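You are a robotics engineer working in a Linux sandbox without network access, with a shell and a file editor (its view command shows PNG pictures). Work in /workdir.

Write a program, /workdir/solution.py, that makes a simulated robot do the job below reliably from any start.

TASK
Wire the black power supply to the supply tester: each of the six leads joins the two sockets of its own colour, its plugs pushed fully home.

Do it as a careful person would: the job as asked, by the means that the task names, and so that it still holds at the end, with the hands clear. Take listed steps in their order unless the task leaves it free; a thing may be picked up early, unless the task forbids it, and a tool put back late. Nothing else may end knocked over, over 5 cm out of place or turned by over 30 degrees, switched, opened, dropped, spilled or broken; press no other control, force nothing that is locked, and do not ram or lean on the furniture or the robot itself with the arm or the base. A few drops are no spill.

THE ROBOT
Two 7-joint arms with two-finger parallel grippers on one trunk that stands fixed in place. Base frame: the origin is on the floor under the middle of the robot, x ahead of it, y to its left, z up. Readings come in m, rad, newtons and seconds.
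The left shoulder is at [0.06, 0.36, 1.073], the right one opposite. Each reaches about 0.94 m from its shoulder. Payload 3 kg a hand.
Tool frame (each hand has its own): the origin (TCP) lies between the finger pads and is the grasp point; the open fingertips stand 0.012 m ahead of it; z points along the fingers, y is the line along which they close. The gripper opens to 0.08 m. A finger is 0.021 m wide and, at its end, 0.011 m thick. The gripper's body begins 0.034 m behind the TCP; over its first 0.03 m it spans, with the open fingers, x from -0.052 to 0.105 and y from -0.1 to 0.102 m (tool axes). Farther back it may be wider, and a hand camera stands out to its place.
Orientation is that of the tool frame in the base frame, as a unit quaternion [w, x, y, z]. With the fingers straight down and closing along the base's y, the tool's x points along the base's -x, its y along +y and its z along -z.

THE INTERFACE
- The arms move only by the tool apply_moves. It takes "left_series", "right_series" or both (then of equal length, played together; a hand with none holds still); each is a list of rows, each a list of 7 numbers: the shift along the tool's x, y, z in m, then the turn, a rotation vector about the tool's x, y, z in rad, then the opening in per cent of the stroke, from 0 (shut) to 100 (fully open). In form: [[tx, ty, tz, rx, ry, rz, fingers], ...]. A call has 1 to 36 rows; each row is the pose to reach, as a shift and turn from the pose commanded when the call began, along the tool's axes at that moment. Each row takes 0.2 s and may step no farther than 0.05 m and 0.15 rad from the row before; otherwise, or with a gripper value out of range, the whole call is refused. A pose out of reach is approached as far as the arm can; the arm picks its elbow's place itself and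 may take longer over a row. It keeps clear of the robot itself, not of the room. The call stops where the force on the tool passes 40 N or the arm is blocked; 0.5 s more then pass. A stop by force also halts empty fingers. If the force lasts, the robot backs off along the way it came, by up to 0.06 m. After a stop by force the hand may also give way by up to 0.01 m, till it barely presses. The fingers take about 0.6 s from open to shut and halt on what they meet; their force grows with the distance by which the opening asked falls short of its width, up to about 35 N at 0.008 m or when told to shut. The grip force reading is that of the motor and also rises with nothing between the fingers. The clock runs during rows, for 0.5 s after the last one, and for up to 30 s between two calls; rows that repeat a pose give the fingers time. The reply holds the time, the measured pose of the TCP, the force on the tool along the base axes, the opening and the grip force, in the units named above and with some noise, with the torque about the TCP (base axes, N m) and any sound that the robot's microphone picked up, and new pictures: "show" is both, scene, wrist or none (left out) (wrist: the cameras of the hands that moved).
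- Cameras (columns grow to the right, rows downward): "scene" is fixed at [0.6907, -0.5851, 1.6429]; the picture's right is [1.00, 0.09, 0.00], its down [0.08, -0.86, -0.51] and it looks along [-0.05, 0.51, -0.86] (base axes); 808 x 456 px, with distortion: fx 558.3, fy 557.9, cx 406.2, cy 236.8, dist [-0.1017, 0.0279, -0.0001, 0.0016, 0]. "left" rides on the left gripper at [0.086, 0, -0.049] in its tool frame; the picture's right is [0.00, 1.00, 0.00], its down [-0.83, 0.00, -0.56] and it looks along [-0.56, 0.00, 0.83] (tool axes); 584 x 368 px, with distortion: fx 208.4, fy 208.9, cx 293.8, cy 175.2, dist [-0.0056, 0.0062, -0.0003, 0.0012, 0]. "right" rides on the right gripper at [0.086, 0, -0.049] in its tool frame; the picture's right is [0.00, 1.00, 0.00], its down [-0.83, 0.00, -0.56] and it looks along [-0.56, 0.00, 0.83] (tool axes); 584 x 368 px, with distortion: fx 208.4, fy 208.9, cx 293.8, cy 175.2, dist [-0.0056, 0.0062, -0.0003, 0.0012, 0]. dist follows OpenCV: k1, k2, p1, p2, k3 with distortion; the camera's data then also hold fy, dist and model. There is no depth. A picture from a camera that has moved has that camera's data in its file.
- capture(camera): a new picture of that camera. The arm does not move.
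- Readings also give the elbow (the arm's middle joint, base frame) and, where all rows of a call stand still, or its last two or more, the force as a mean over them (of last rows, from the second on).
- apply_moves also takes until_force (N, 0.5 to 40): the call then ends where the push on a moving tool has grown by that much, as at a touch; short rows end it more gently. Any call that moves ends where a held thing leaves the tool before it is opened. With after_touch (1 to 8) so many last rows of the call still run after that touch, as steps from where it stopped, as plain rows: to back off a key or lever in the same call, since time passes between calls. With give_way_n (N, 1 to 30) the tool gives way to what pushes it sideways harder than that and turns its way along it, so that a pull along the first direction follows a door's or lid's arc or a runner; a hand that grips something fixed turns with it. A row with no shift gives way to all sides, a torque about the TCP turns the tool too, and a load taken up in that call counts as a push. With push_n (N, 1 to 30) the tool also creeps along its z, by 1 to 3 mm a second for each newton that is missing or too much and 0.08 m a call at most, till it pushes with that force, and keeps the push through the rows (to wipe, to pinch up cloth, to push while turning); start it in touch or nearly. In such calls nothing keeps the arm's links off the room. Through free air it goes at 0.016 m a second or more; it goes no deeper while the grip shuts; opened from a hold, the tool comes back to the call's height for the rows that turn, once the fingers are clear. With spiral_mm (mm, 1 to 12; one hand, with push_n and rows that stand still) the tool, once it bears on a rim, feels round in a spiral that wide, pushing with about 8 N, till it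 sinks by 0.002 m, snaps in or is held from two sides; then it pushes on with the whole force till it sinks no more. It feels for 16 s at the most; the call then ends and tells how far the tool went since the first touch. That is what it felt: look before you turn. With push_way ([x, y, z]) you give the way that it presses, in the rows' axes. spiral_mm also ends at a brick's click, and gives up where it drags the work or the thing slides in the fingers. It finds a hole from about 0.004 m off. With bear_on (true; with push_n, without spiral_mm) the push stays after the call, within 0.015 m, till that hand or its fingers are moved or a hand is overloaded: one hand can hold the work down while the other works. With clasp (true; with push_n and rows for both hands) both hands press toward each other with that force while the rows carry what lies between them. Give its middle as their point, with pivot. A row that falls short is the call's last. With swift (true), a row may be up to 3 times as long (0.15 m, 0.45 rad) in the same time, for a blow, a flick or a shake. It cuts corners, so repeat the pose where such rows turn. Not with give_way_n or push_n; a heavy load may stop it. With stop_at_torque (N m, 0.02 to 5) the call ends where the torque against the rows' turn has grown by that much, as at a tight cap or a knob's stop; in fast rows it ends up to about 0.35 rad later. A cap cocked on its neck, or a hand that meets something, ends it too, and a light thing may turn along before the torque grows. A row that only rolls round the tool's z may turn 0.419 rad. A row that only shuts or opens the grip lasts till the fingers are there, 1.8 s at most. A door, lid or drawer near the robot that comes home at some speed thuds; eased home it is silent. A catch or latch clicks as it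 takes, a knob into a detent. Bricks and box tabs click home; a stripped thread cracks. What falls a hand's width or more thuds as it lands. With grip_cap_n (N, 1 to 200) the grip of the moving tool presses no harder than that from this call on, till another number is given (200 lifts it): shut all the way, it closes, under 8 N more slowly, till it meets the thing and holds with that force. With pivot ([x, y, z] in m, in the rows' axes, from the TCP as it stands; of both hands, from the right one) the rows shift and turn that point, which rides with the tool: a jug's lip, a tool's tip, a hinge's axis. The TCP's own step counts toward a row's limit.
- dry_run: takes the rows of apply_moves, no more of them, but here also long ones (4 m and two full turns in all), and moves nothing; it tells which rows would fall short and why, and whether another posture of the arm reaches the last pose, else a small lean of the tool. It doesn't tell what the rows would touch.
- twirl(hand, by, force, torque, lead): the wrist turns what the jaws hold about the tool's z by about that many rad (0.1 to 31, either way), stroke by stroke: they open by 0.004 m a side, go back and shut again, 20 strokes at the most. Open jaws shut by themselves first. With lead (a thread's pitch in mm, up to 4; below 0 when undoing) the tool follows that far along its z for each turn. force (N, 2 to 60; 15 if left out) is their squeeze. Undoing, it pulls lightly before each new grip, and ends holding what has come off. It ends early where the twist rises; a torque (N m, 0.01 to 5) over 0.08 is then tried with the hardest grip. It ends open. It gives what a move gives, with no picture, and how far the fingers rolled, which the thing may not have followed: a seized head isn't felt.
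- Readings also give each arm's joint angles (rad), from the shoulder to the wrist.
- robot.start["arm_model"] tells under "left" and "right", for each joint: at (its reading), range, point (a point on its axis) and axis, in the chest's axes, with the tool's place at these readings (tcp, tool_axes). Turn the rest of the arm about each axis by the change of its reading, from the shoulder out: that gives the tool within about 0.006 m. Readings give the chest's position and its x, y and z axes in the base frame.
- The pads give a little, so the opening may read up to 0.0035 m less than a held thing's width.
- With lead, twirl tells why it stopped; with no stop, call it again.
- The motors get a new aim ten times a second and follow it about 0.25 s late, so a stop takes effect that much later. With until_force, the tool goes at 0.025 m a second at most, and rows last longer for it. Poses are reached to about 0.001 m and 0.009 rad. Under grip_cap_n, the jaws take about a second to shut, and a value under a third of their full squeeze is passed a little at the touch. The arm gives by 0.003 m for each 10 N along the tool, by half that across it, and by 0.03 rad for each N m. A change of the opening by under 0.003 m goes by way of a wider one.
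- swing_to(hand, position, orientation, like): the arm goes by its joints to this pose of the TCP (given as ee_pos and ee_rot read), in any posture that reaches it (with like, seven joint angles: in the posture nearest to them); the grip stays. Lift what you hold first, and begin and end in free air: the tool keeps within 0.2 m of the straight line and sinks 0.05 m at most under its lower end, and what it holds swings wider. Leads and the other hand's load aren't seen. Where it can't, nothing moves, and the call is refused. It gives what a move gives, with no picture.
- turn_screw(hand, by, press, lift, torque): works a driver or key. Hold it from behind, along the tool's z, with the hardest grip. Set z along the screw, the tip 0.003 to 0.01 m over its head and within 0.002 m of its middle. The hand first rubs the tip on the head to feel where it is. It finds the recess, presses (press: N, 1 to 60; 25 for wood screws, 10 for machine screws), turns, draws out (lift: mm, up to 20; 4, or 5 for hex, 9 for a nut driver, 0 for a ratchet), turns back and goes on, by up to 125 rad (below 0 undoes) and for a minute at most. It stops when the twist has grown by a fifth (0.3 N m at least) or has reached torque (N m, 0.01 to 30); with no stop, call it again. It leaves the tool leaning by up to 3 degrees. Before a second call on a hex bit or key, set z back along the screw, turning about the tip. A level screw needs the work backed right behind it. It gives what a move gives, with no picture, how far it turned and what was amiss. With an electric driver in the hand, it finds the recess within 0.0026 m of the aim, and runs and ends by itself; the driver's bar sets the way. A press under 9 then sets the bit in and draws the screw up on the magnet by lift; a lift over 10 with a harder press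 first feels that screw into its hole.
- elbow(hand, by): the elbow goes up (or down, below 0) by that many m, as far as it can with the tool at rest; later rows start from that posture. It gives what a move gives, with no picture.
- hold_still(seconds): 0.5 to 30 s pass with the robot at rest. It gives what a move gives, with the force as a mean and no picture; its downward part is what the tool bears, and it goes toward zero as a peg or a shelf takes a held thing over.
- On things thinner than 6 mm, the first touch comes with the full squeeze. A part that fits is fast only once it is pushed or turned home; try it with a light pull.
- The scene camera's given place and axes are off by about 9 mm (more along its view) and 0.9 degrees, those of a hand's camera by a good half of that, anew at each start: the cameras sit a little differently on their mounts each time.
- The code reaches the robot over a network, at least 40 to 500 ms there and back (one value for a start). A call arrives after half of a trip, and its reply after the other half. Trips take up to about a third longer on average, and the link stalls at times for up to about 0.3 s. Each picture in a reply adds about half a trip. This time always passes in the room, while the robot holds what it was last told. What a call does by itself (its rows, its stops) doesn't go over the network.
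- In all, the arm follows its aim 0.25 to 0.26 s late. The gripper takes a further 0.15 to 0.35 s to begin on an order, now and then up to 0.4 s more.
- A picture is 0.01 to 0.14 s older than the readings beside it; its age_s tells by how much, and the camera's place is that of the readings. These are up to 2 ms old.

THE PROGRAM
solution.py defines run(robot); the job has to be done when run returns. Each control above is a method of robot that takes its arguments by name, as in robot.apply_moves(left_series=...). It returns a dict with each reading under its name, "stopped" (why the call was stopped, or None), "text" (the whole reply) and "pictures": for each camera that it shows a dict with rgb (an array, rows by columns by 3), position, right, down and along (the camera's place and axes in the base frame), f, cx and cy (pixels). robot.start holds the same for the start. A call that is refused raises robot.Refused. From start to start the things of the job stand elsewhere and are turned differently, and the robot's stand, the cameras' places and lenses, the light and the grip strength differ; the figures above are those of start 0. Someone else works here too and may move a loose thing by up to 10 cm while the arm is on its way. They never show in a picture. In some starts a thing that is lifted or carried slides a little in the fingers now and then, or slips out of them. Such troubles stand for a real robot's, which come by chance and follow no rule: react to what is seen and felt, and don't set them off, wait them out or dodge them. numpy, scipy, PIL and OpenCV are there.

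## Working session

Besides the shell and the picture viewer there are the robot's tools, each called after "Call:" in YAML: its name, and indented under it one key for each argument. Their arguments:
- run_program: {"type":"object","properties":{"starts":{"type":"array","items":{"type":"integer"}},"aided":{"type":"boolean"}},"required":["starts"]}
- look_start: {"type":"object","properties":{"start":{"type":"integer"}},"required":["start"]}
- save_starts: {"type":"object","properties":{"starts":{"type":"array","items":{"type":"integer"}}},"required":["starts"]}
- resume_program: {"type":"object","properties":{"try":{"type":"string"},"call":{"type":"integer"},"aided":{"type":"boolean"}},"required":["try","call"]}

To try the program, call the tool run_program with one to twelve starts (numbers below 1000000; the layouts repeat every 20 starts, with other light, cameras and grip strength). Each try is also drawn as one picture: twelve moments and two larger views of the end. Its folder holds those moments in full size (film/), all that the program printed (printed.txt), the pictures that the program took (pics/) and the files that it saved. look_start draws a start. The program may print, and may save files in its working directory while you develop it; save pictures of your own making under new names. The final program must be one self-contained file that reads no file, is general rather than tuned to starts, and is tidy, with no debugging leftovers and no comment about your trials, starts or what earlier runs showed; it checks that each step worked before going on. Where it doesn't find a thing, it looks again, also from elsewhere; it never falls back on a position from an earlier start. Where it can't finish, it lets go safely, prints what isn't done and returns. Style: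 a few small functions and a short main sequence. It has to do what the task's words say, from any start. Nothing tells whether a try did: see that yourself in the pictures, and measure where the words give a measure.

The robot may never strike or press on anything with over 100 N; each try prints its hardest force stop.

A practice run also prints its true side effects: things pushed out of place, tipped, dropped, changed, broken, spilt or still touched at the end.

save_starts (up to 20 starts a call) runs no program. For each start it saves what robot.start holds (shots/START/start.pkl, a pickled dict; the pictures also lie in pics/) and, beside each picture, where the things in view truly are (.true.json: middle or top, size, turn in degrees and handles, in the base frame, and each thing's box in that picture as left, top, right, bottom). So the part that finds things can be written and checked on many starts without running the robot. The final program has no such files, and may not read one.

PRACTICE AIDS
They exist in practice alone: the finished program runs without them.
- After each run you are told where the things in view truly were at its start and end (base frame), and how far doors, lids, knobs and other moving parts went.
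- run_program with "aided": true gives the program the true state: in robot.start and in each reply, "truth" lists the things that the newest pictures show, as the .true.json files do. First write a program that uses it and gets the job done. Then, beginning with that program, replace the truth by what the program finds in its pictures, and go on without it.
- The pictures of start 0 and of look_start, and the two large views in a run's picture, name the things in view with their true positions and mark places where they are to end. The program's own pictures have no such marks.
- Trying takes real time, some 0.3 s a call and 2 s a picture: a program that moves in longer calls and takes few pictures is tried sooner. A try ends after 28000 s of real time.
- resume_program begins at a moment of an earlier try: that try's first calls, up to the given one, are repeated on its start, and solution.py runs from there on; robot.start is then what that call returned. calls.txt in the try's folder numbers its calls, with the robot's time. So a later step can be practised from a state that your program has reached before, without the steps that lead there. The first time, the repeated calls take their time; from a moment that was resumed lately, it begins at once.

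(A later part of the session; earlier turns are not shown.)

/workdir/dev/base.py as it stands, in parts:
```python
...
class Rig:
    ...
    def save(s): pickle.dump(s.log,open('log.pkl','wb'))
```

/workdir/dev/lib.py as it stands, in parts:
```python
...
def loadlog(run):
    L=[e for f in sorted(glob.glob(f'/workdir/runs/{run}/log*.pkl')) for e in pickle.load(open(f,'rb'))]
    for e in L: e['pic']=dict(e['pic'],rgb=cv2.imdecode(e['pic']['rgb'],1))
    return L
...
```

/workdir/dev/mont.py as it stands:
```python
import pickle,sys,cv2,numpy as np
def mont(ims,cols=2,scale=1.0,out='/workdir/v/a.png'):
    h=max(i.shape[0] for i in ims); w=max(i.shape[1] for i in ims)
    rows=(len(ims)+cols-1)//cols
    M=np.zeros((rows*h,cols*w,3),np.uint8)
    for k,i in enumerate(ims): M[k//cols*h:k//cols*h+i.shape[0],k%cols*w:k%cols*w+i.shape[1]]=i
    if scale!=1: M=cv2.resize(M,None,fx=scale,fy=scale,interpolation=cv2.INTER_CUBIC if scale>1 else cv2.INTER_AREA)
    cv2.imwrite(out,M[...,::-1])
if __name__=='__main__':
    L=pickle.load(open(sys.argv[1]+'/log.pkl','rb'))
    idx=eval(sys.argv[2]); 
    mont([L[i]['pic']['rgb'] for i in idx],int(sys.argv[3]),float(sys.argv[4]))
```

```bash
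cd /workdir/dev; cat st.py | head -40; python st.py 023_start64 023_start66 023_start76 023_start77 | cut -c1-2500
```

```text
# compact story from notes
import sys,re
for run in sys.argv[1:]:
    out=[]
    for l in open(f'/workdir/runs/{run}/notes.txt'):
        w=l.split()
        if len(w)<4: continue
        if w[3]=='SCENE': out.append('.')
        elif w[3]=='HAUL': out.append('H%s%s(%.1f) '%(w[4][0],w[5],float(w[6])))
        elif w[3]=='PICK': out.append('P%s%s%s '%(w[4][0],w[5][0],'(%.1f)'%float(w[6]) if float(w[6])>.25 else ''))
        elif w[3]=='SETBACK': out.append('<%s> '%('nogood' if 'no good' in l else ' '.join(w[5:11])[:28]))
        elif w[3]=='pushed' and w[4]=='False': out.append('x ')
        elif w[3]=='rocked': out.append('rock%s '%w[4][0])
        elif w[3]=='hauled' and w[4]=='False': out.append('! ')
        elif w[3]=='RESEAT' and w[4] in('supply','tester'): out.append('R%s%s%s '%(w[5][0],w[4][0],'' if w[-1]=='True' else '-'))
        elif w[3] in('GONE','CRASH','TOPPLE'): out.append(w[3]+' ')
        elif w[3]=='DONE': out.append('DONE%s %ss'%(w[4],w[1]))
        elif 'thud' in l or ' pop ' in l: out.append('*%s* '%w[4])
    print(run[9:],''.join(out))
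64 .Pwt .Pws .Hb9(0.4) .Pbs .Pbt .Hg21(0.4) .<nogood> .Hg12(1.0) .Hg7(0.9) .Pgs .Hg10(0.7) .Hg12(0.4) <fingers missed the green cab> .Hg21(1.0) ! .Hg21(0.8) .Pgt <right arm fell short of its> .Hg15(1.0) <fingers came down on somethi> .Hg19(1.1) .<nogood> .Hg15(1.0) .<nogood> .<nogood> .Hg13(1.5) .<nogood> .Hg33(1.0) .<nogood> .Hg9(0.9) .<nogood> .Hg13(1.1) ! .<nogood> .Hg17(1.1) .<nogood> .<nogood> .Hg19(1.4) .Pgt ...Hy17(0.2) .Hy17(0.3) .Hy7(0.3) .Pyt .Pys x rockF rockF rockF rockF rockF rockF rockF rockF rockF rockF <right arm was stopped: stopp> .Pys TOPPLE <fingers closed to 0.0216 m o> .Hy12(0.8) ! .Pys x rockT .Hp25(0.4) .Hp11(0.2) .Ppt .Pps CRASH 
66 .Pwt .Pws .Hb11(0.6) .Pbs(0.6) .<nogood> .Hb13(1.1) <fingers missed the blue cabl> .Hb13(1.3) <fingers missed the blue cabl> .Hb13(1.4) .Hb9(0.4) .Hb7(0.8) *pop* GONE .<blue lead is nowhere to be> .<blue lead is nowhere to be> .<blue lead is nowhere to be> .Hb21(1.8) <blue cable is no longer wher> .Hg13(0.6) .Pgt(0.3) .Pgs x rockF rockT .<blue lead is nowhere to be> ..<blue lead is nowhere to be> .<arm can get at the blue> .Hb31(1.5) <blue cable is no longer wher> .<blue lead is nowhere to be> .<blue lead is nowhere to be> .<blue lead is nowhere to be> .<blue lead is nowhere to be> .<arm can get at the blue> .Hb25(2.9) <blue cable is no longer wher> .<blue lead is nowhere to be> .Hb23(1.8) <blue cable is no longer wher> .<blue lead is nowhere to be> .<blue lead is nowhere to be> CRASH 
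76 .Pwt(0.3) .Pws .Hb8(0.4) .Pbs .Pbt .Hg7(0.6) .Pgs(0.3) .Pgt ...Hy17(0.5) .Pyt(0.3) .Pys(0.4) <left arm was stopped: stoppe> .Hy8(0.4) .Hy12(0.5) .Hy13(0.5) .Pys(0.4) x .<nogood> .<nogood> .<nogood> .Hp21(1.6) ! ..Ppt(0.4) ..<nogood> .Hp25(1.0) ! .Hp11(0.3) ! .Hp21(0.3) ! .Hp15(0.3) ! .Hp9(0.4) ! .Hp23(0.5) ! .<nogood> .<nogood> .Hr25(1.4) .Hr13(0.7) .Prt(0.5) .<nogood> .<nogood> .Hr37(1.5) .<nogood> .Hr21(1.0) ! .<nogood> .<nogood> .<left arm was stopped: stoppe> .<left arm was stopped: stoppe> .Hp10(0.7) ! .Hp13(0.8) ! .Hp8(0.8) ! .<nogood> .Hp7(0.9) ! .<nogood> .Hp13(0.9) ! .<nogood> .Hp25(1.0) <fingers missed the purple ca> .Hp27(1.0) ! .<nogood> .<nogood> .Hr33(1.7) .<nogood> CRASH 
77 .Pwt .Pws .Hb17(0.6) .Pbs(0.5) .Hb7(0.4) .Pbt .Hg31(0.5) .Hg7(0.3) ! ..Hg7(0.4) .Hg29(0.4) .Hg10(0.8) .Pgt(0.3) .Hg27(0.8) .Hg17(0.7) .Hg33(0.8) <fingers missed the green cab> .Hg39(1.1) .<nogood> .Hg23(1.0) .Pgs ..Rgt ..Hy19(0.6) .Hy10(0.4) .Hy11(0.3) .Hy10(0.6) .Hy10(0.4) .Hy10(0.5) .Hy9(0.6) .Hy17(0.6) .Hy19(0.6) .Hy12(0.4) .Pyt(0.6) .Pys TOPPLE <fingers closed to 0.0142 m o> .<nogood> .Hp25(1.3) .Ppt(0.4) .Hp13(0.4) .Pps .Hr25(0.6) ! .Hr27(0.6) ! ..Prs(0.5) .Hr9(0.3) .Prt CRASH 
```

```bash
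cd /workdir/dev; python st.py 023_start60 023_start65 023_start72 023_start74 023_start75 023_start79 023_start70 023_start73 | cut -c1-1800; python t30.py 023_start60 023_start65 023_start70 023_start72 023_start73 023_start74 023_start75 023_start79 | cut -c1-260
```

```text
60 .Pwt(0.3) .Pws .Pbt(0.6) .Hb21(0.6) ! .<nogood> .Hb19(0.9) .Hb21(0.8) .<nogood> .Hb15(0.9) .Hb15(0.8) .Hb15(0.8) .<nogood> .Hb21(1.0) .<nogood> .Hg10(0.8) .Pgs(0.4) .Hg13(0.8) .Pgt .Hb7(0.6) .Pbs ...Hy12(0.3) .Pyt .Pys .Hp21(0.5) .Hp7(0.4) .Pps .Ppt .Hr29(0.2) .Prt .Prs ..DONE12 2160s
65 .Pwt(0.3) .Pws .Hb8(0.3) .Pbs .Pbt .Hg19(0.4) .Pgt(0.3) .Pgs ...Hy19(0.4) .Hy21(0.3) .Pyt(0.3) .Hy7(0.2) .Pys(0.3) ..Hp25(0.3) .Pps(0.3) .Hp7(0.7) .Ppt x rockF rockF rockT .Hr19(0.6) .Hr17(0.3) .Prt .Prs .Rgs- .Rgt .Rpt <right arm was stopped: stopp> .Rpt *pop* .DONE12 2103s
72 .Pwt .Pws .Hb13(0.5) .Pbs .Pbt .Hg27(0.5) .Hg23(0.3) .Pgs .Pgt ..Rgt ..Hy21(0.4) .Pyt .Pys .Hp23(0.3) .Hp13(0.2) .Pps .Ppt .Hr27(0.5) .Prt .Prs ..DONE12 2101s
74 .Pwt .Pws .<nogood> .Pbt(0.6) .Hb25(0.8) .Pbs .<nogood> .Hg19(0.8) .Pgt(0.3) .Pgs ...Hy9(0.2) .Pyt .Pys .Hp11(0.2) .Ppt .Pps .Hr21(0.3) .Prs .Prt ..DONE12 1471s
75 .Pwt(0.4) .Pws .Hb23(0.8) .Pbt .Pbs .Hg23(0.5) <fingers missed the green cab> .Hg19(0.6) .Hg19(0.3) .Hg11(0.6) .Pgt .Pgs ...Hy23(0.4) .Pyt .Pys .Ppt(0.3) .Pps .Hr19(0.5) ! ..Hr23(0.4) ! ..Hr19(0.3) ! ..Hr23(0.5) ! .Hr21(0.4) ! ..<nogood> .Prt(1.1) .<nogood> .Hr19(1.1) ! .<nogood> .Hr13(0.6) ! .<nogood> .<nogood> .Hr15(1.7) ! *pop* .<nogood> .<nogood> .Hr15(1.2) ! .<nogood> GONE .Hr19(1.2) ! .Hp13(0.6) .Hp10(0.3) .Pps .Prs .Rrt- .Rrt- DONE12 2839s
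79 .Pwt(0.3) .Pws .Hb10(0.6) .Pbt .Pbs .Hg27(0.6) .Pgt(0.3) .Pgs ...Hy13(0.5) .Pyt(0.3) .Pys .Hp21(0.4) .Pps .Ppt .Hr21(0.5) .Hr21(0.4) .Hr13(0.3) .Prs .Prt <fingers came down on somethi> .Prt ..DONE12 1648s
70 .Pwt .Pws .Pbs(0.4) .Pbt .Hg9(0.3) .Pgt .Pgs ...Hy12(0.6) .Pys(0.3) .Pyt .Hp12(0.2) .Ppt .Pps .Hr21(0.4) .Hr12(0.3) .Prt .Prs x rockF rockT .Rrt- Ryt- .Rrt- Ryt *pop* .Rrt- DONE12 1545s
73 .Pwt(0.4) .Pws .Hb25(0.4) .Pbs .Pbt .<nogood> .Hg21(1.1) <fingers missed the green cab> .Hg17(0.8) .Pgt(0.4) .Pgs ..Rgt .<left arm fell short of its> .Pyt <left arm fell short of its> .<left arm fell short of its> <left arm fell short of its> <left arm fell short of its> .Hy12(0.2) <left arm fell short of its> .<left arm fell short of its> .Pyt(0.3) .Pys x rockF rockT .Hp17(0.2) .Ppt .Pps .Hr25(0.5) .Hr13(0.2) .Prt .Prs ..DONE12 1576s
60 sb -0.2 y1 t-3| sp 0.5 y0 t0| sr 0.5 y1 t0| sw -0.9 y4 t0| sy 0.5 y1 t0| tb -0.5 y-4 t1| tp 0.5 y-1 t0| tr 0.3 y0 t0| tw 0.1 y0 t2| ty 0.3 y-1 t0|
65 sb -1.1 y1 t0| sp -0.3 y1 t0| sr -1.1 y3 t0| sw -1.2 y1 t0| sy -1.2 y1 t0| tb -0.5 y-1 t0| tp -0.7 y-0 t1| tr -0.6 y-0 t0| tw -0.4 y-0 t2| ty -0.5 y-1 t0|
70 sb -2.9 y5 t-1| sp -2.3 y4 t0| sr -2.8 y2 t5| sw -2.0 y3 t1| sy -1.3 y2 t0| tb -1.8 y-1 t1| tp -3.5 y-5 t0| tr -3.0 y-5 t0| tw -2.7 y-3 t3| ty -1.7 y-1 t-3|
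72 sb -0.1 y1 t0| sp -0.1 y1 t1| sr -0.1 y0 t-1| sw -0.2 y0 t1| sy -0.2 y1 t1| tb 0.1 y-2 t0| tp 0.1 y-1 t0| tr 0.1 y0 t1| tw -0.6 y0 t2| ty 0.1 y-1 t0|
73 sb -1.2 y3 t0| sp -1.1 y0 t0| sr -1.3 y0 t-1| sw -1.4 y1 t0| sy -1.4 y1 t3| tb -0.8 y-2 t0| tp -0.7 y-1 t0| tr -0.8 y-1 t0| tw -1.2 y-1 t2| ty -1.3 y-3 t0|
74 sb -1.3 y1 t0| sp -0.4 y1 t0| sr -1.4 y1 t0| sw -1.6 y0 t0| sy -0.9 y0 t0| tb -1.1 y-1 t0| tp -0.2 y-1 t0| tr -0.3 y0 t-1| tw -1.1 y-1 t2| ty -0.3 y0 t0|
75 sb 0.2 y1 t0| sp -0.5 y2 t-2| sr -0.5 y0 t-1| sw 0.2 y2 t0| sy 0.2 y2 t0| tb 0.1 y-2 t0| tp -0.2 y-2 t0| tr -1.5 y-7 t-1| tw -1.7 y-4 t5| ty 0.4 y-2 t0|
79 sb 0.3 y1 t0| sp 1.1 y0 t0| sr 1.0 y0 t0| sw 0.2 y0 t1| sy 0.2 y1 t0| tb 0.7 y-0 t0| tp -0.2 y-2 t0| tr 0.2 y-0 t-1| tw 0.6 y-0 t2| ty 0.4 y-1 t0|
```

```bash
cd /workdir; grep -n -E "HAUL|PICK|SETBACK|pinch|width|hauled|pop|GONE|stopped|ELBOW|SURVEY" runs/023_start66/notes.txt | sed -n 14,62p | cut -c1-220; cat dev/sc.py | head -30; cat dev/past.py | head -40
```

```text
94:[116 284 v32]   width 0.0037
95:[117 290 v32]   hauled True [-0.4  0.2 -0.2] 0.0037
97:[135 315 v37] SURVEY 0.0045 -0.1 1.0 right
119:[136 334 v37] PICK blue supply 0.647 [-0.155  0.064 -0.136] 30 0.0 via [-0.16 -0.2 ]
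122:[143 346 v38] pinch 0.028 True [ 0.0009 -0.0008 -0.0004] 0.7567 [ 0.8 -0.6 -0.5]
123:[144 348 v38]   width 0.0151 0.016 -0.4462
128:[152 396 v39]    apply_moves snap stopped in row 4 (right hand): it sank and bears again, or is held from two sides; the commanded pose is now t ['the right tool went since the first touch: [0.0048, 0.005, 0.0003]']
131:[169 423 v44] SURVEY 0.14 0.15 1.0 left
139:[169 423 v44] SETBACK no good way shows to get at the blue lead 
141:[181 446 v49] SURVEY 0.2131 0.2 1.0 left
149:[182 462 v49] HAUL blue 13 1.1407 [-0.212  0.146 -0.682] to [-0.271  0.242 -1.364] lift 0.012
150:[189 473 v50] pinch 0.0215 True [-0.0002  0.001  -0.0037] 0.7565 [-1.5  1.6  5.6]
151:[190 475 v50]   width 0.0
152:[194 480 v50] SETBACK the fingers missed the blue cable 
154:[206 497 v55] SURVEY 0.0775 0.15 1.0 left
162:[207 510 v55] HAUL blue 13 1.2596 [-0.21   0.146 -0.937] to [-0.282  0.236 -1.585] lift 0.012
163:[212 519 v56]    apply_moves None stopped in row 8 (left hand): the force on the tool changed by as much as was asked; the commanded pose now li []
164:[212 519 v56] pinch 0.0147 False [-0.0011  0.0015 -0.0039] 0.7567 [-0.3  0.6  2.9]
165:[214 522 v56]   width 0.0002
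166:[218 527 v56] SETBACK the fingers missed the blue cable 
168:[230 542 v61] SURVEY 0.118 0.15 1.0 left
177:[231 554 v61] HAUL blue 13 1.4207 [-0.208  0.147 -0.941] to [-0.295  0.072 -0.325] lift 0.012
178:[238 566 v62] pinch 0.0142 True [-0.0009 -0.0009 -0.0004] 0.7532 [-0.4 -0.4  2.3]
179:[239 567 v62]   width 0.004
180:[240 573 v62]   hauled True [-0.1  1.1 -0.3] 0.0039
182:[256 592 v67] SURVEY 0.1263 0.15 1.0 left
190:[257 603 v67] HAUL blue 9 0.3514 [-0.262  0.112 -0.841] to [-0.258  0.221 -1.366] lift 0.012
191:[264 614 v68] pinch 0.02 True [0.0002 0.0006 0.0007] 0.7541 [0.2 0.3 0.1]
192:[265 616 v68]   width 0.0035
193:[266 621 v68]   hauled True [-0.5 -0.6 -0.4] 0.0035
195:[282 643 v73] SURVEY 0.1558 0.15 1.0 left
203:[283 655 v73] HAUL blue 7 0.7538 [-0.254  0.21  -1.312] to [-0.261  0.325 -0.16 ] lift 0.012
204:[290 666 v74] pinch 0.02 True [ 0.0004 -0.0005 -0.0007] 0.7535 [0.1 0.2 0.7]
205:[291 668 v74]   width 0.004
206:[292 673 v74]   hauled True [ 0.6  0.8 -0.8] 0.0039
208:[305 694 v76]    apply_moves pop None []
209:[310 700 v79] SURVEY 0.1847 0.2 1.0 left
211:[310 700 v79] GONE supply blue
214:[310 700 v79] SETBACK the blue lead is nowhere to be seen 
216:[322 734 v84] SURVEY 0.2251 0.2 1.0 left
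220:[322 734 v84] SETBACK the blue lead is nowhere to be seen 
222:[334 762 v89] SURVEY 0.0847 0.15 1.0 left
226:[334 762 v89] SETBACK the blue lead is nowhere to be seen 
228:[346 793 v94] SURVEY 0.1156 0.15 1.0 left
251:[347 816 v94] HAUL blue 21 1.8258 [-0.182  0.233 -1.409] to [-0.26  -0.025 -1.522] lift 0.012
252:[348 819 v95] SETBACK the blue cable is no longer where it was 
254:[364 861 v100] SURVEY -0.0385 -0.1 1.0 right
277:[365 883 v100] HAUL green 13 0.6461 [-0.126 -0.187  0.138] to [-0.243  0.041  0.926] lift 0.014
278:[372 903 v101] pinch 0.02 True [-0.0005  0.0003  0.0004] 0.7524 [ 0.4 -0.1  0.7]
# sc.py RUN "[scenes]" view cols scale
from lib import *
run=sys.argv[1]; L=loadlog(run); SS=pickle.load(open(f'/workdir/runs/{run}/scenes.pkl','rb')); ims=[]
for k in eval(sys.argv[2]):
    im=L[SS[k]['views'][int(sys.argv[3])]]['pic']['rgb'].copy(); cv2.putText(im,'s%d'%k,(5,20),0,0.6,(0,255,255),2); ims.append(im[:300])
mont(ims,int(sys.argv[4]),float(sys.argv[5]))
# past.py RUN k... : the plan that was made in these scenes, with the next scene's lead in white
from lib import *
import lib
lib.note=lambda *a:None
run=sys.argv[1]; L=loadlog(run); SS=pickle.load(open(f'/workdir/runs/{run}/scenes.pkl','rb')); ims=[]
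for k in map(int,sys.argv[2:]):
    crew,sc=load_scene(run,k,L); m=dict(SS[k]['move']); kind=m.pop('kind'); m['end']=End(*m['end'])
    lead=Lead(sc,m['end'].colour); m['end']=[e for e in lead.ends if e.first==m['end'].first][0]
    move=(Haul if kind=='Haul' else Carry)(**m)
    im=draw_plan(crew,lead,move); cv2.putText(im,'s%d'%k,(5,20),0,0.6,(0,255,255),2); ims.append(im)
mont(ims,3 if len(ims)>4 else 2,0.75 if len(ims)>4 else 1)
```

View /workdir/runs/023_start66/film.png

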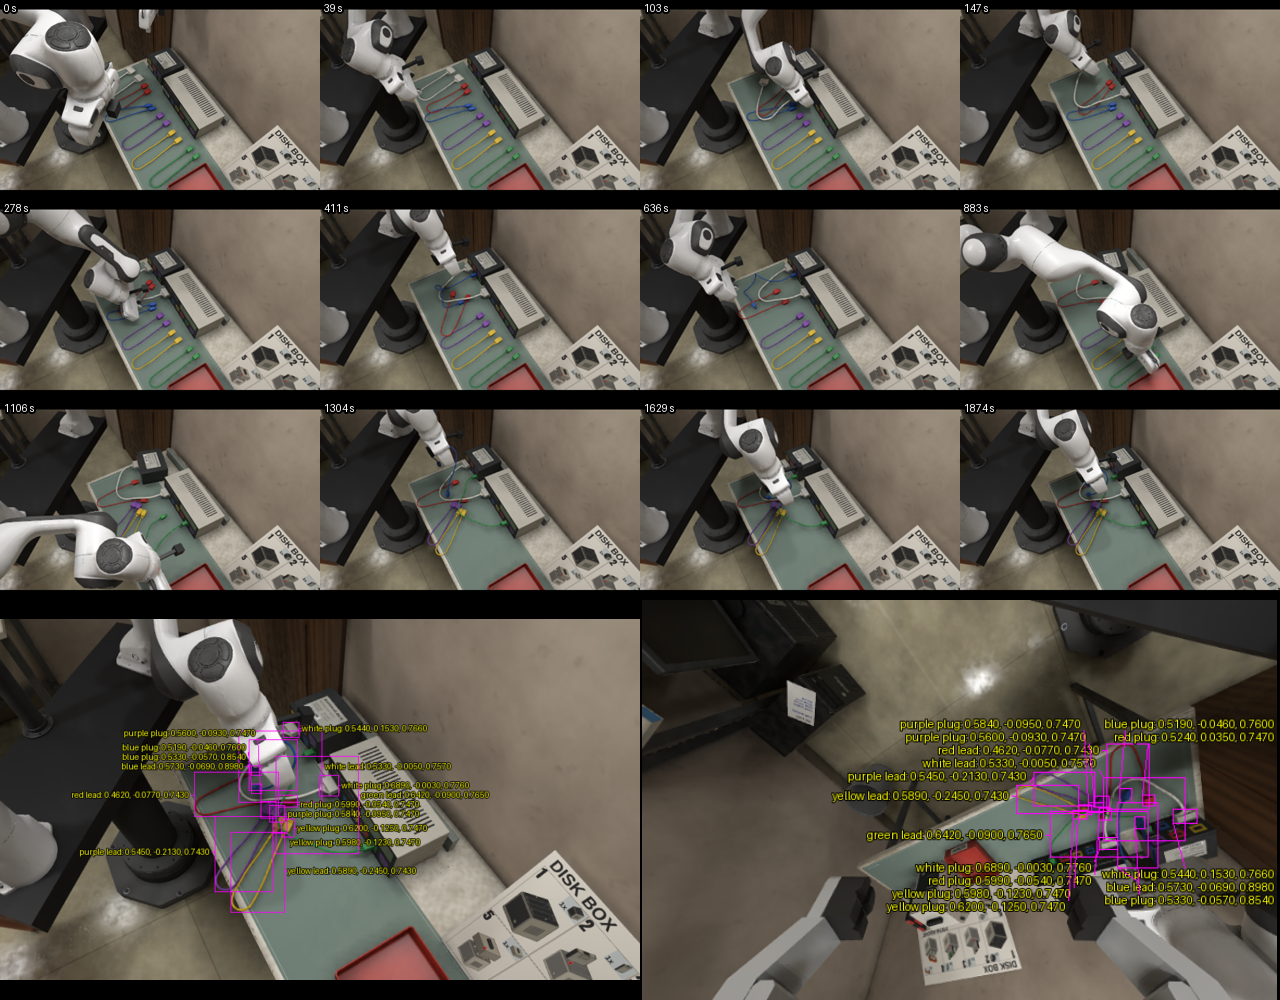

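```bash
cd /workdir/dev; ls ../runs/023_start66/film; cat > t61.py <<'E'
from lib import *
from PIL import Image
import glob
L=loadlog('023_start66')
F=sorted(glob.glob('/workdir/runs/023_start66/film/*'))
ims=[L[k]['pic']['rgb'] for k in (71,74,75,76)]
for k in (9,11):
    a=np.array(Image.open(F[k]).convert('RGB')); h,w=a.shape[:2]
    ims.append(cv2.resize(a[int(h*.05):int(h*.62),int(w*.15):int(w*.66)],(584,368),interpolation=cv2.INTER_CUBIC))
Image.fromarray(np.vstack([np.hstack(ims[i:i+2]) for i in (0,2,4)])).save('/workdir/v/a.png')
E
python t61.py
```

```text
00_0s.png
01_39s.png
02_103s.png
03_147s.png
04_278s.png
05_411s.png
06_636s.png
07_883s.png
08_1106s.png
09_1304s.png
10_1629s.png
11_1874s.png
```

View /workdir/v/a.png

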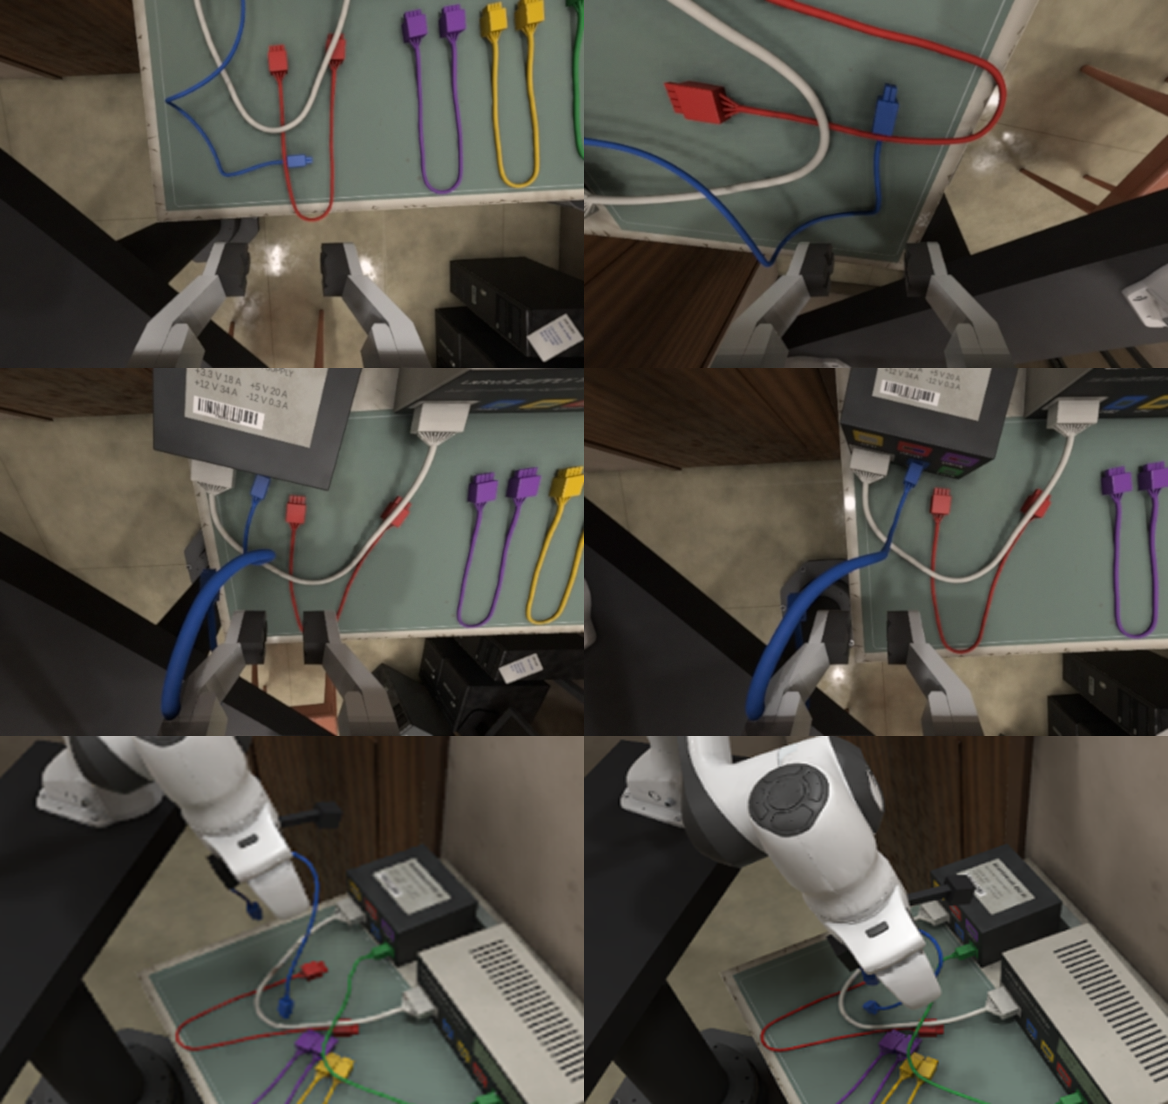

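```bash
cd /workdir/dev; for r in 76 64 77 75 60; do echo $r; grep -E "SCENE|HAUL|PICK" ../runs/023_start$r/notes.txt | awk '/SCENE/{s=$5; next} {printf "%s:%s%s%s ", s, substr($4,1,1), substr($5,1,1), ($4=="HAUL"?$6:substr($6,1,1))} END{print ""}'; done; python sc.py 023_start76 "[0,10,11,12,16,17,20,21,24,25,26,27]" 2 3 0.8
```

```text
76
0:Pwt 1:Pws 2:Hb8 3:Pbs 4:Pbt 5:Hg7 6:Pgs 7:Pgt 10:Hy17 11:Pyt 12:Pys 13:Hy8 14:Hy12 15:Hy13 16:Pys 20:Hp21 22:Ppt 25:Hp25 26:Hp11 27:Hp21 28:Hp15 29:Hp9 30:Hp23 33:Hr25 34:Hr13 35:Prt 38:Hr37 40:Hr21 45:Hp10 46:Hp13 47:Hp8 49:Hp7 51:Hp13 53:Hp25 54:Hp27 57:Hr33 
64
0:Pwt 1:Pws 2:Hb9 3:Pbs 4:Pbt 5:Hg21 7:Hg12 8:Hg7 9:Pgs 10:Hg10 11:Hg12 12:Hg21 13:Hg21 14:Pgt 15:Hg15 16:Hg19 18:Hg15 21:Hg13 23:Hg33 25:Hg9 27:Hg13 29:Hg17 32:Hg19 33:Pgt 36:Hy17 37:Hy17 38:Hy7 39:Pyt 40:Pys 41:Pys 42:Hy12 43:Pys 44:Hp25 45:Hp11 46:Ppt 47:Pps 
77
0:Pwt 1:Pws 2:Hb17 3:Pbs 4:Hb7 5:Pbt 6:Hg31 7:Hg7 9:Hg7 10:Hg29 11:Hg10 12:Pgt 13:Hg27 14:Hg17 15:Hg33 16:Hg39 18:Hg23 19:Pgs 23:Hy19 24:Hy10 25:Hy11 26:Hy10 27:Hy10 28:Hy10 29:Hy9 30:Hy17 31:Hy19 32:Hy12 33:Pyt 34:Pys 36:Hp25 37:Ppt 38:Hp13 39:Pps 40:Hr25 41:Hr27 43:Prs 44:Hr9 45:Prt 
75
0:Pwt 1:Pws 2:Hb23 3:Pbt 4:Pbs 5:Hg23 6:Hg19 7:Hg19 8:Hg11 9:Pgt 10:Pgs 13:Hy23 14:Pyt 15:Pys 16:Ppt 17:Pps 18:Hr19 20:Hr23 22:Hr19 24:Hr23 25:Hr21 28:Prt 30:Hr19 32:Hr13 35:Hr15 38:Hr15 40:Hr19 41:Hp13 42:Hp10 43:Pps 44:Prs 
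60
0:Pwt 1:Pws 2:Pbt 3:Hb21 5:Hb19 6:Hb21 8:Hb15 9:Hb15 10:Hb15 12:Hb21 14:Hg10 15:Pgs 16:Hg13 17:Pgt 18:Hb7 19:Pbs 22:Hy12 23:Pyt 24:Pys 25:Hp21 26:Hp7 27:Pps 28:Ppt 29:Hr29 30:Prt 31:Prs 
```

View /workdir/v/a.png

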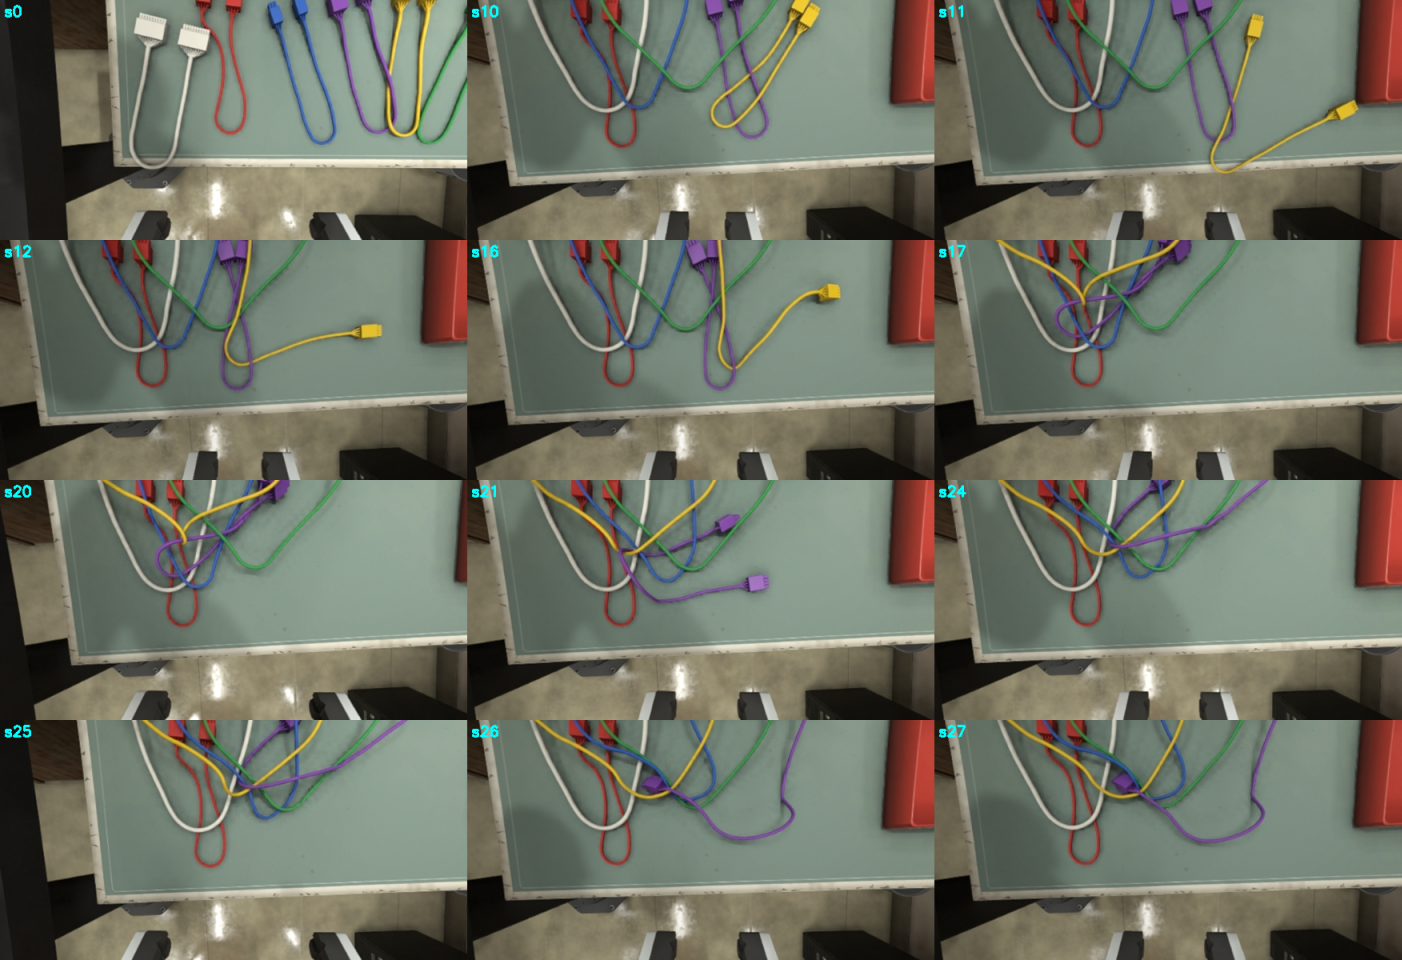

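```bash
cd /workdir/dev; python sc.py 023_start64 "[5,7,8,9,10,11,12,13,14,15,16,18,21,23,25,27,29,32,33,36]" 2 4 0.62; cp ../v/a.png ../v/b.png;  python sc.py 023_start77 "[6,7,9,10,11,12,13,14,15,18,19,23,24,25,26,27,28,29,30,31,32,33,34,35]" 2 4 0.62
```

```text
(no output)
```

View /workdir/v/b.png

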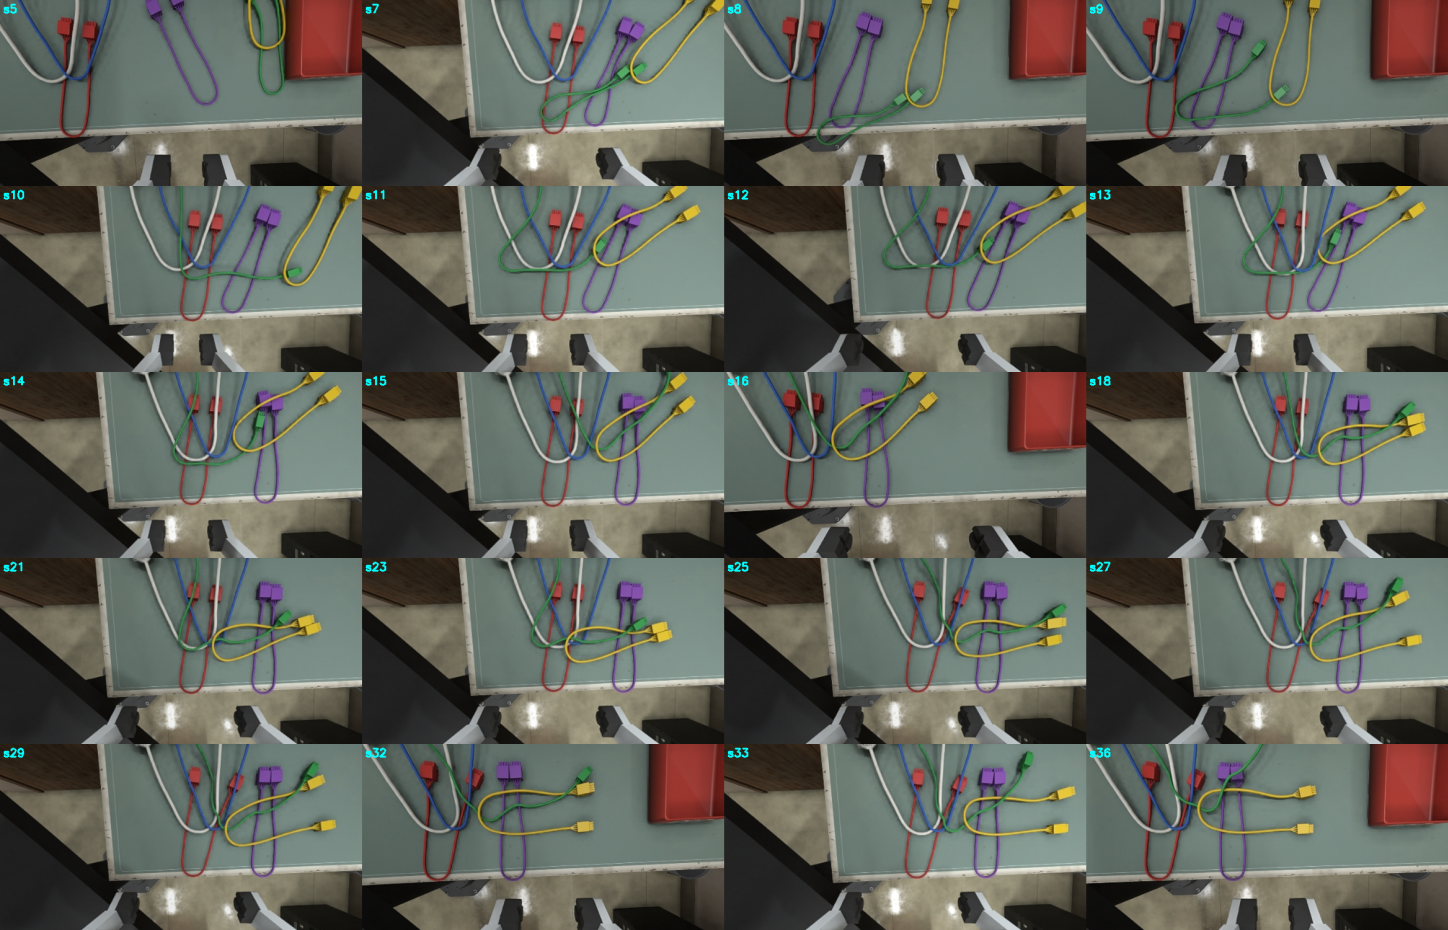

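View /workdir/v/a.png

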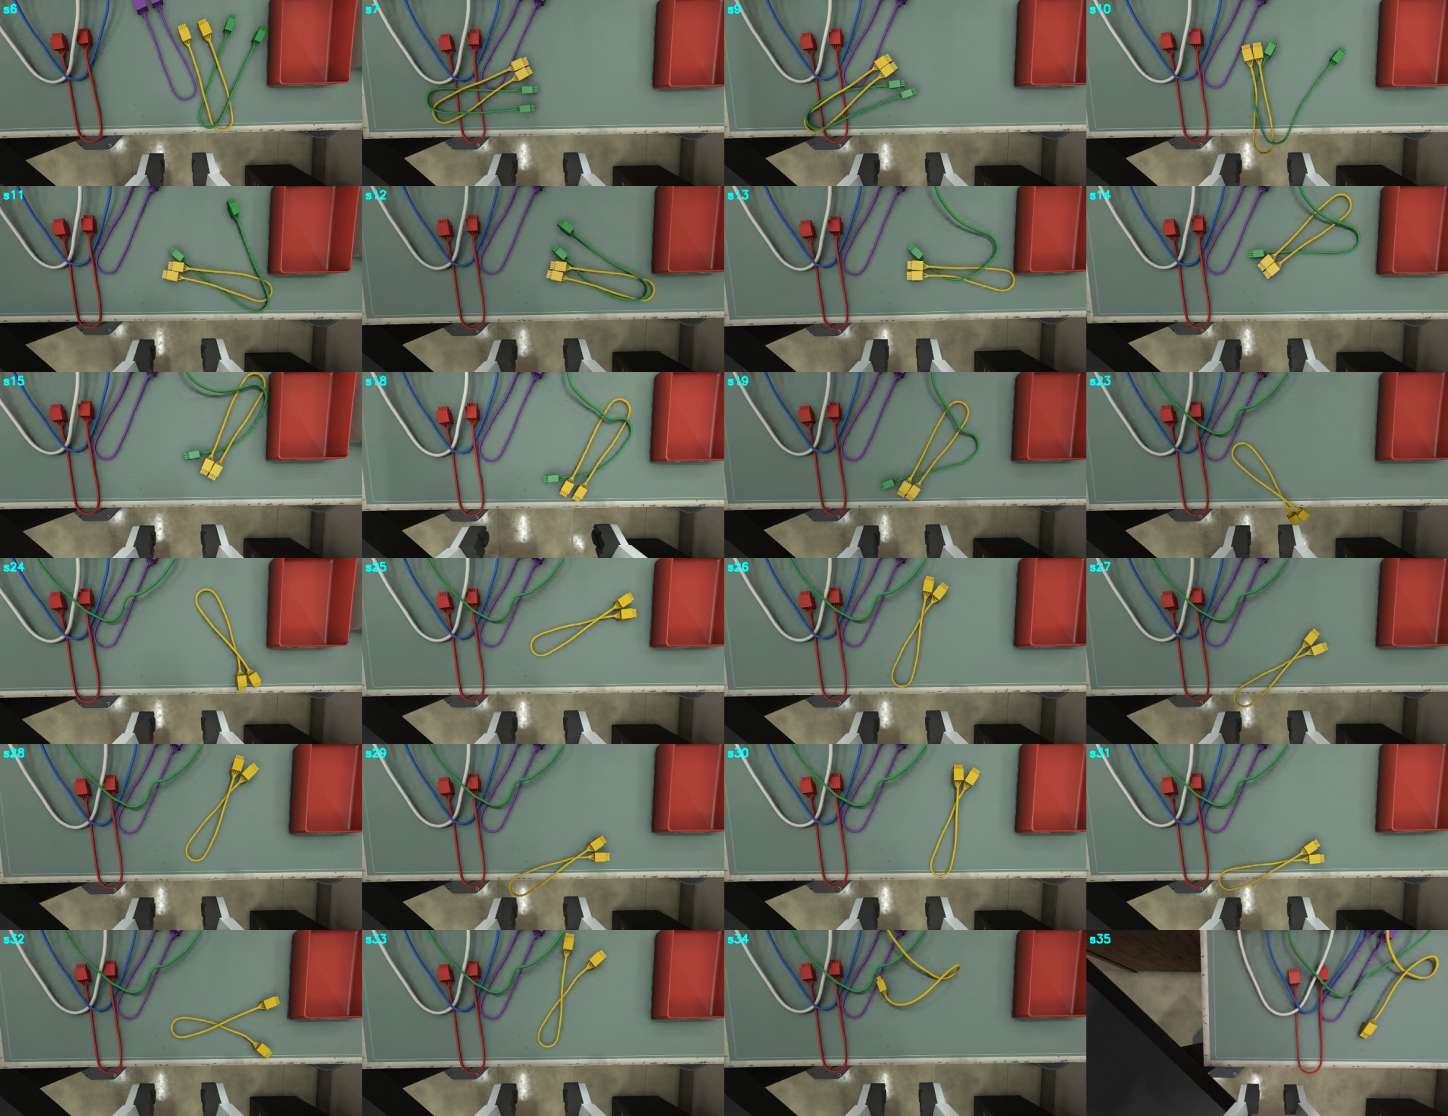

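```bash
cd /workdir/dev; cat > sc2.py <<'E'
# sc2.py view cols scale RUN:k,k ...
from lib import *
ims=[]
for a in sys.argv[4:]:
    run,ks=a.split(':'); L=loadlog(run); SS=pickle.load(open(f'/workdir/runs/{run}/scenes.pkl','rb'))
    for k in eval('['+ks+']'):
        im=L[SS[k]['views'][int(sys.argv[1])]]['pic']['rgb'].copy(); im=im[:270,60:520].copy(); cv2.putText(im,'%s s%d'%(run[9:],k),(5,20),0,0.6,(0,255,255),2); ims.append(im)
mont(ims,int(sys.argv[2]),float(sys.argv[3]))
E
python sc2.py 4 4 0.78 023_start60:0,2,3,5,8,12 023_start66:0,2,3,4,7,8 023_start75:18,20,22,24,25,28,30,35
```

```text
(no output)
```

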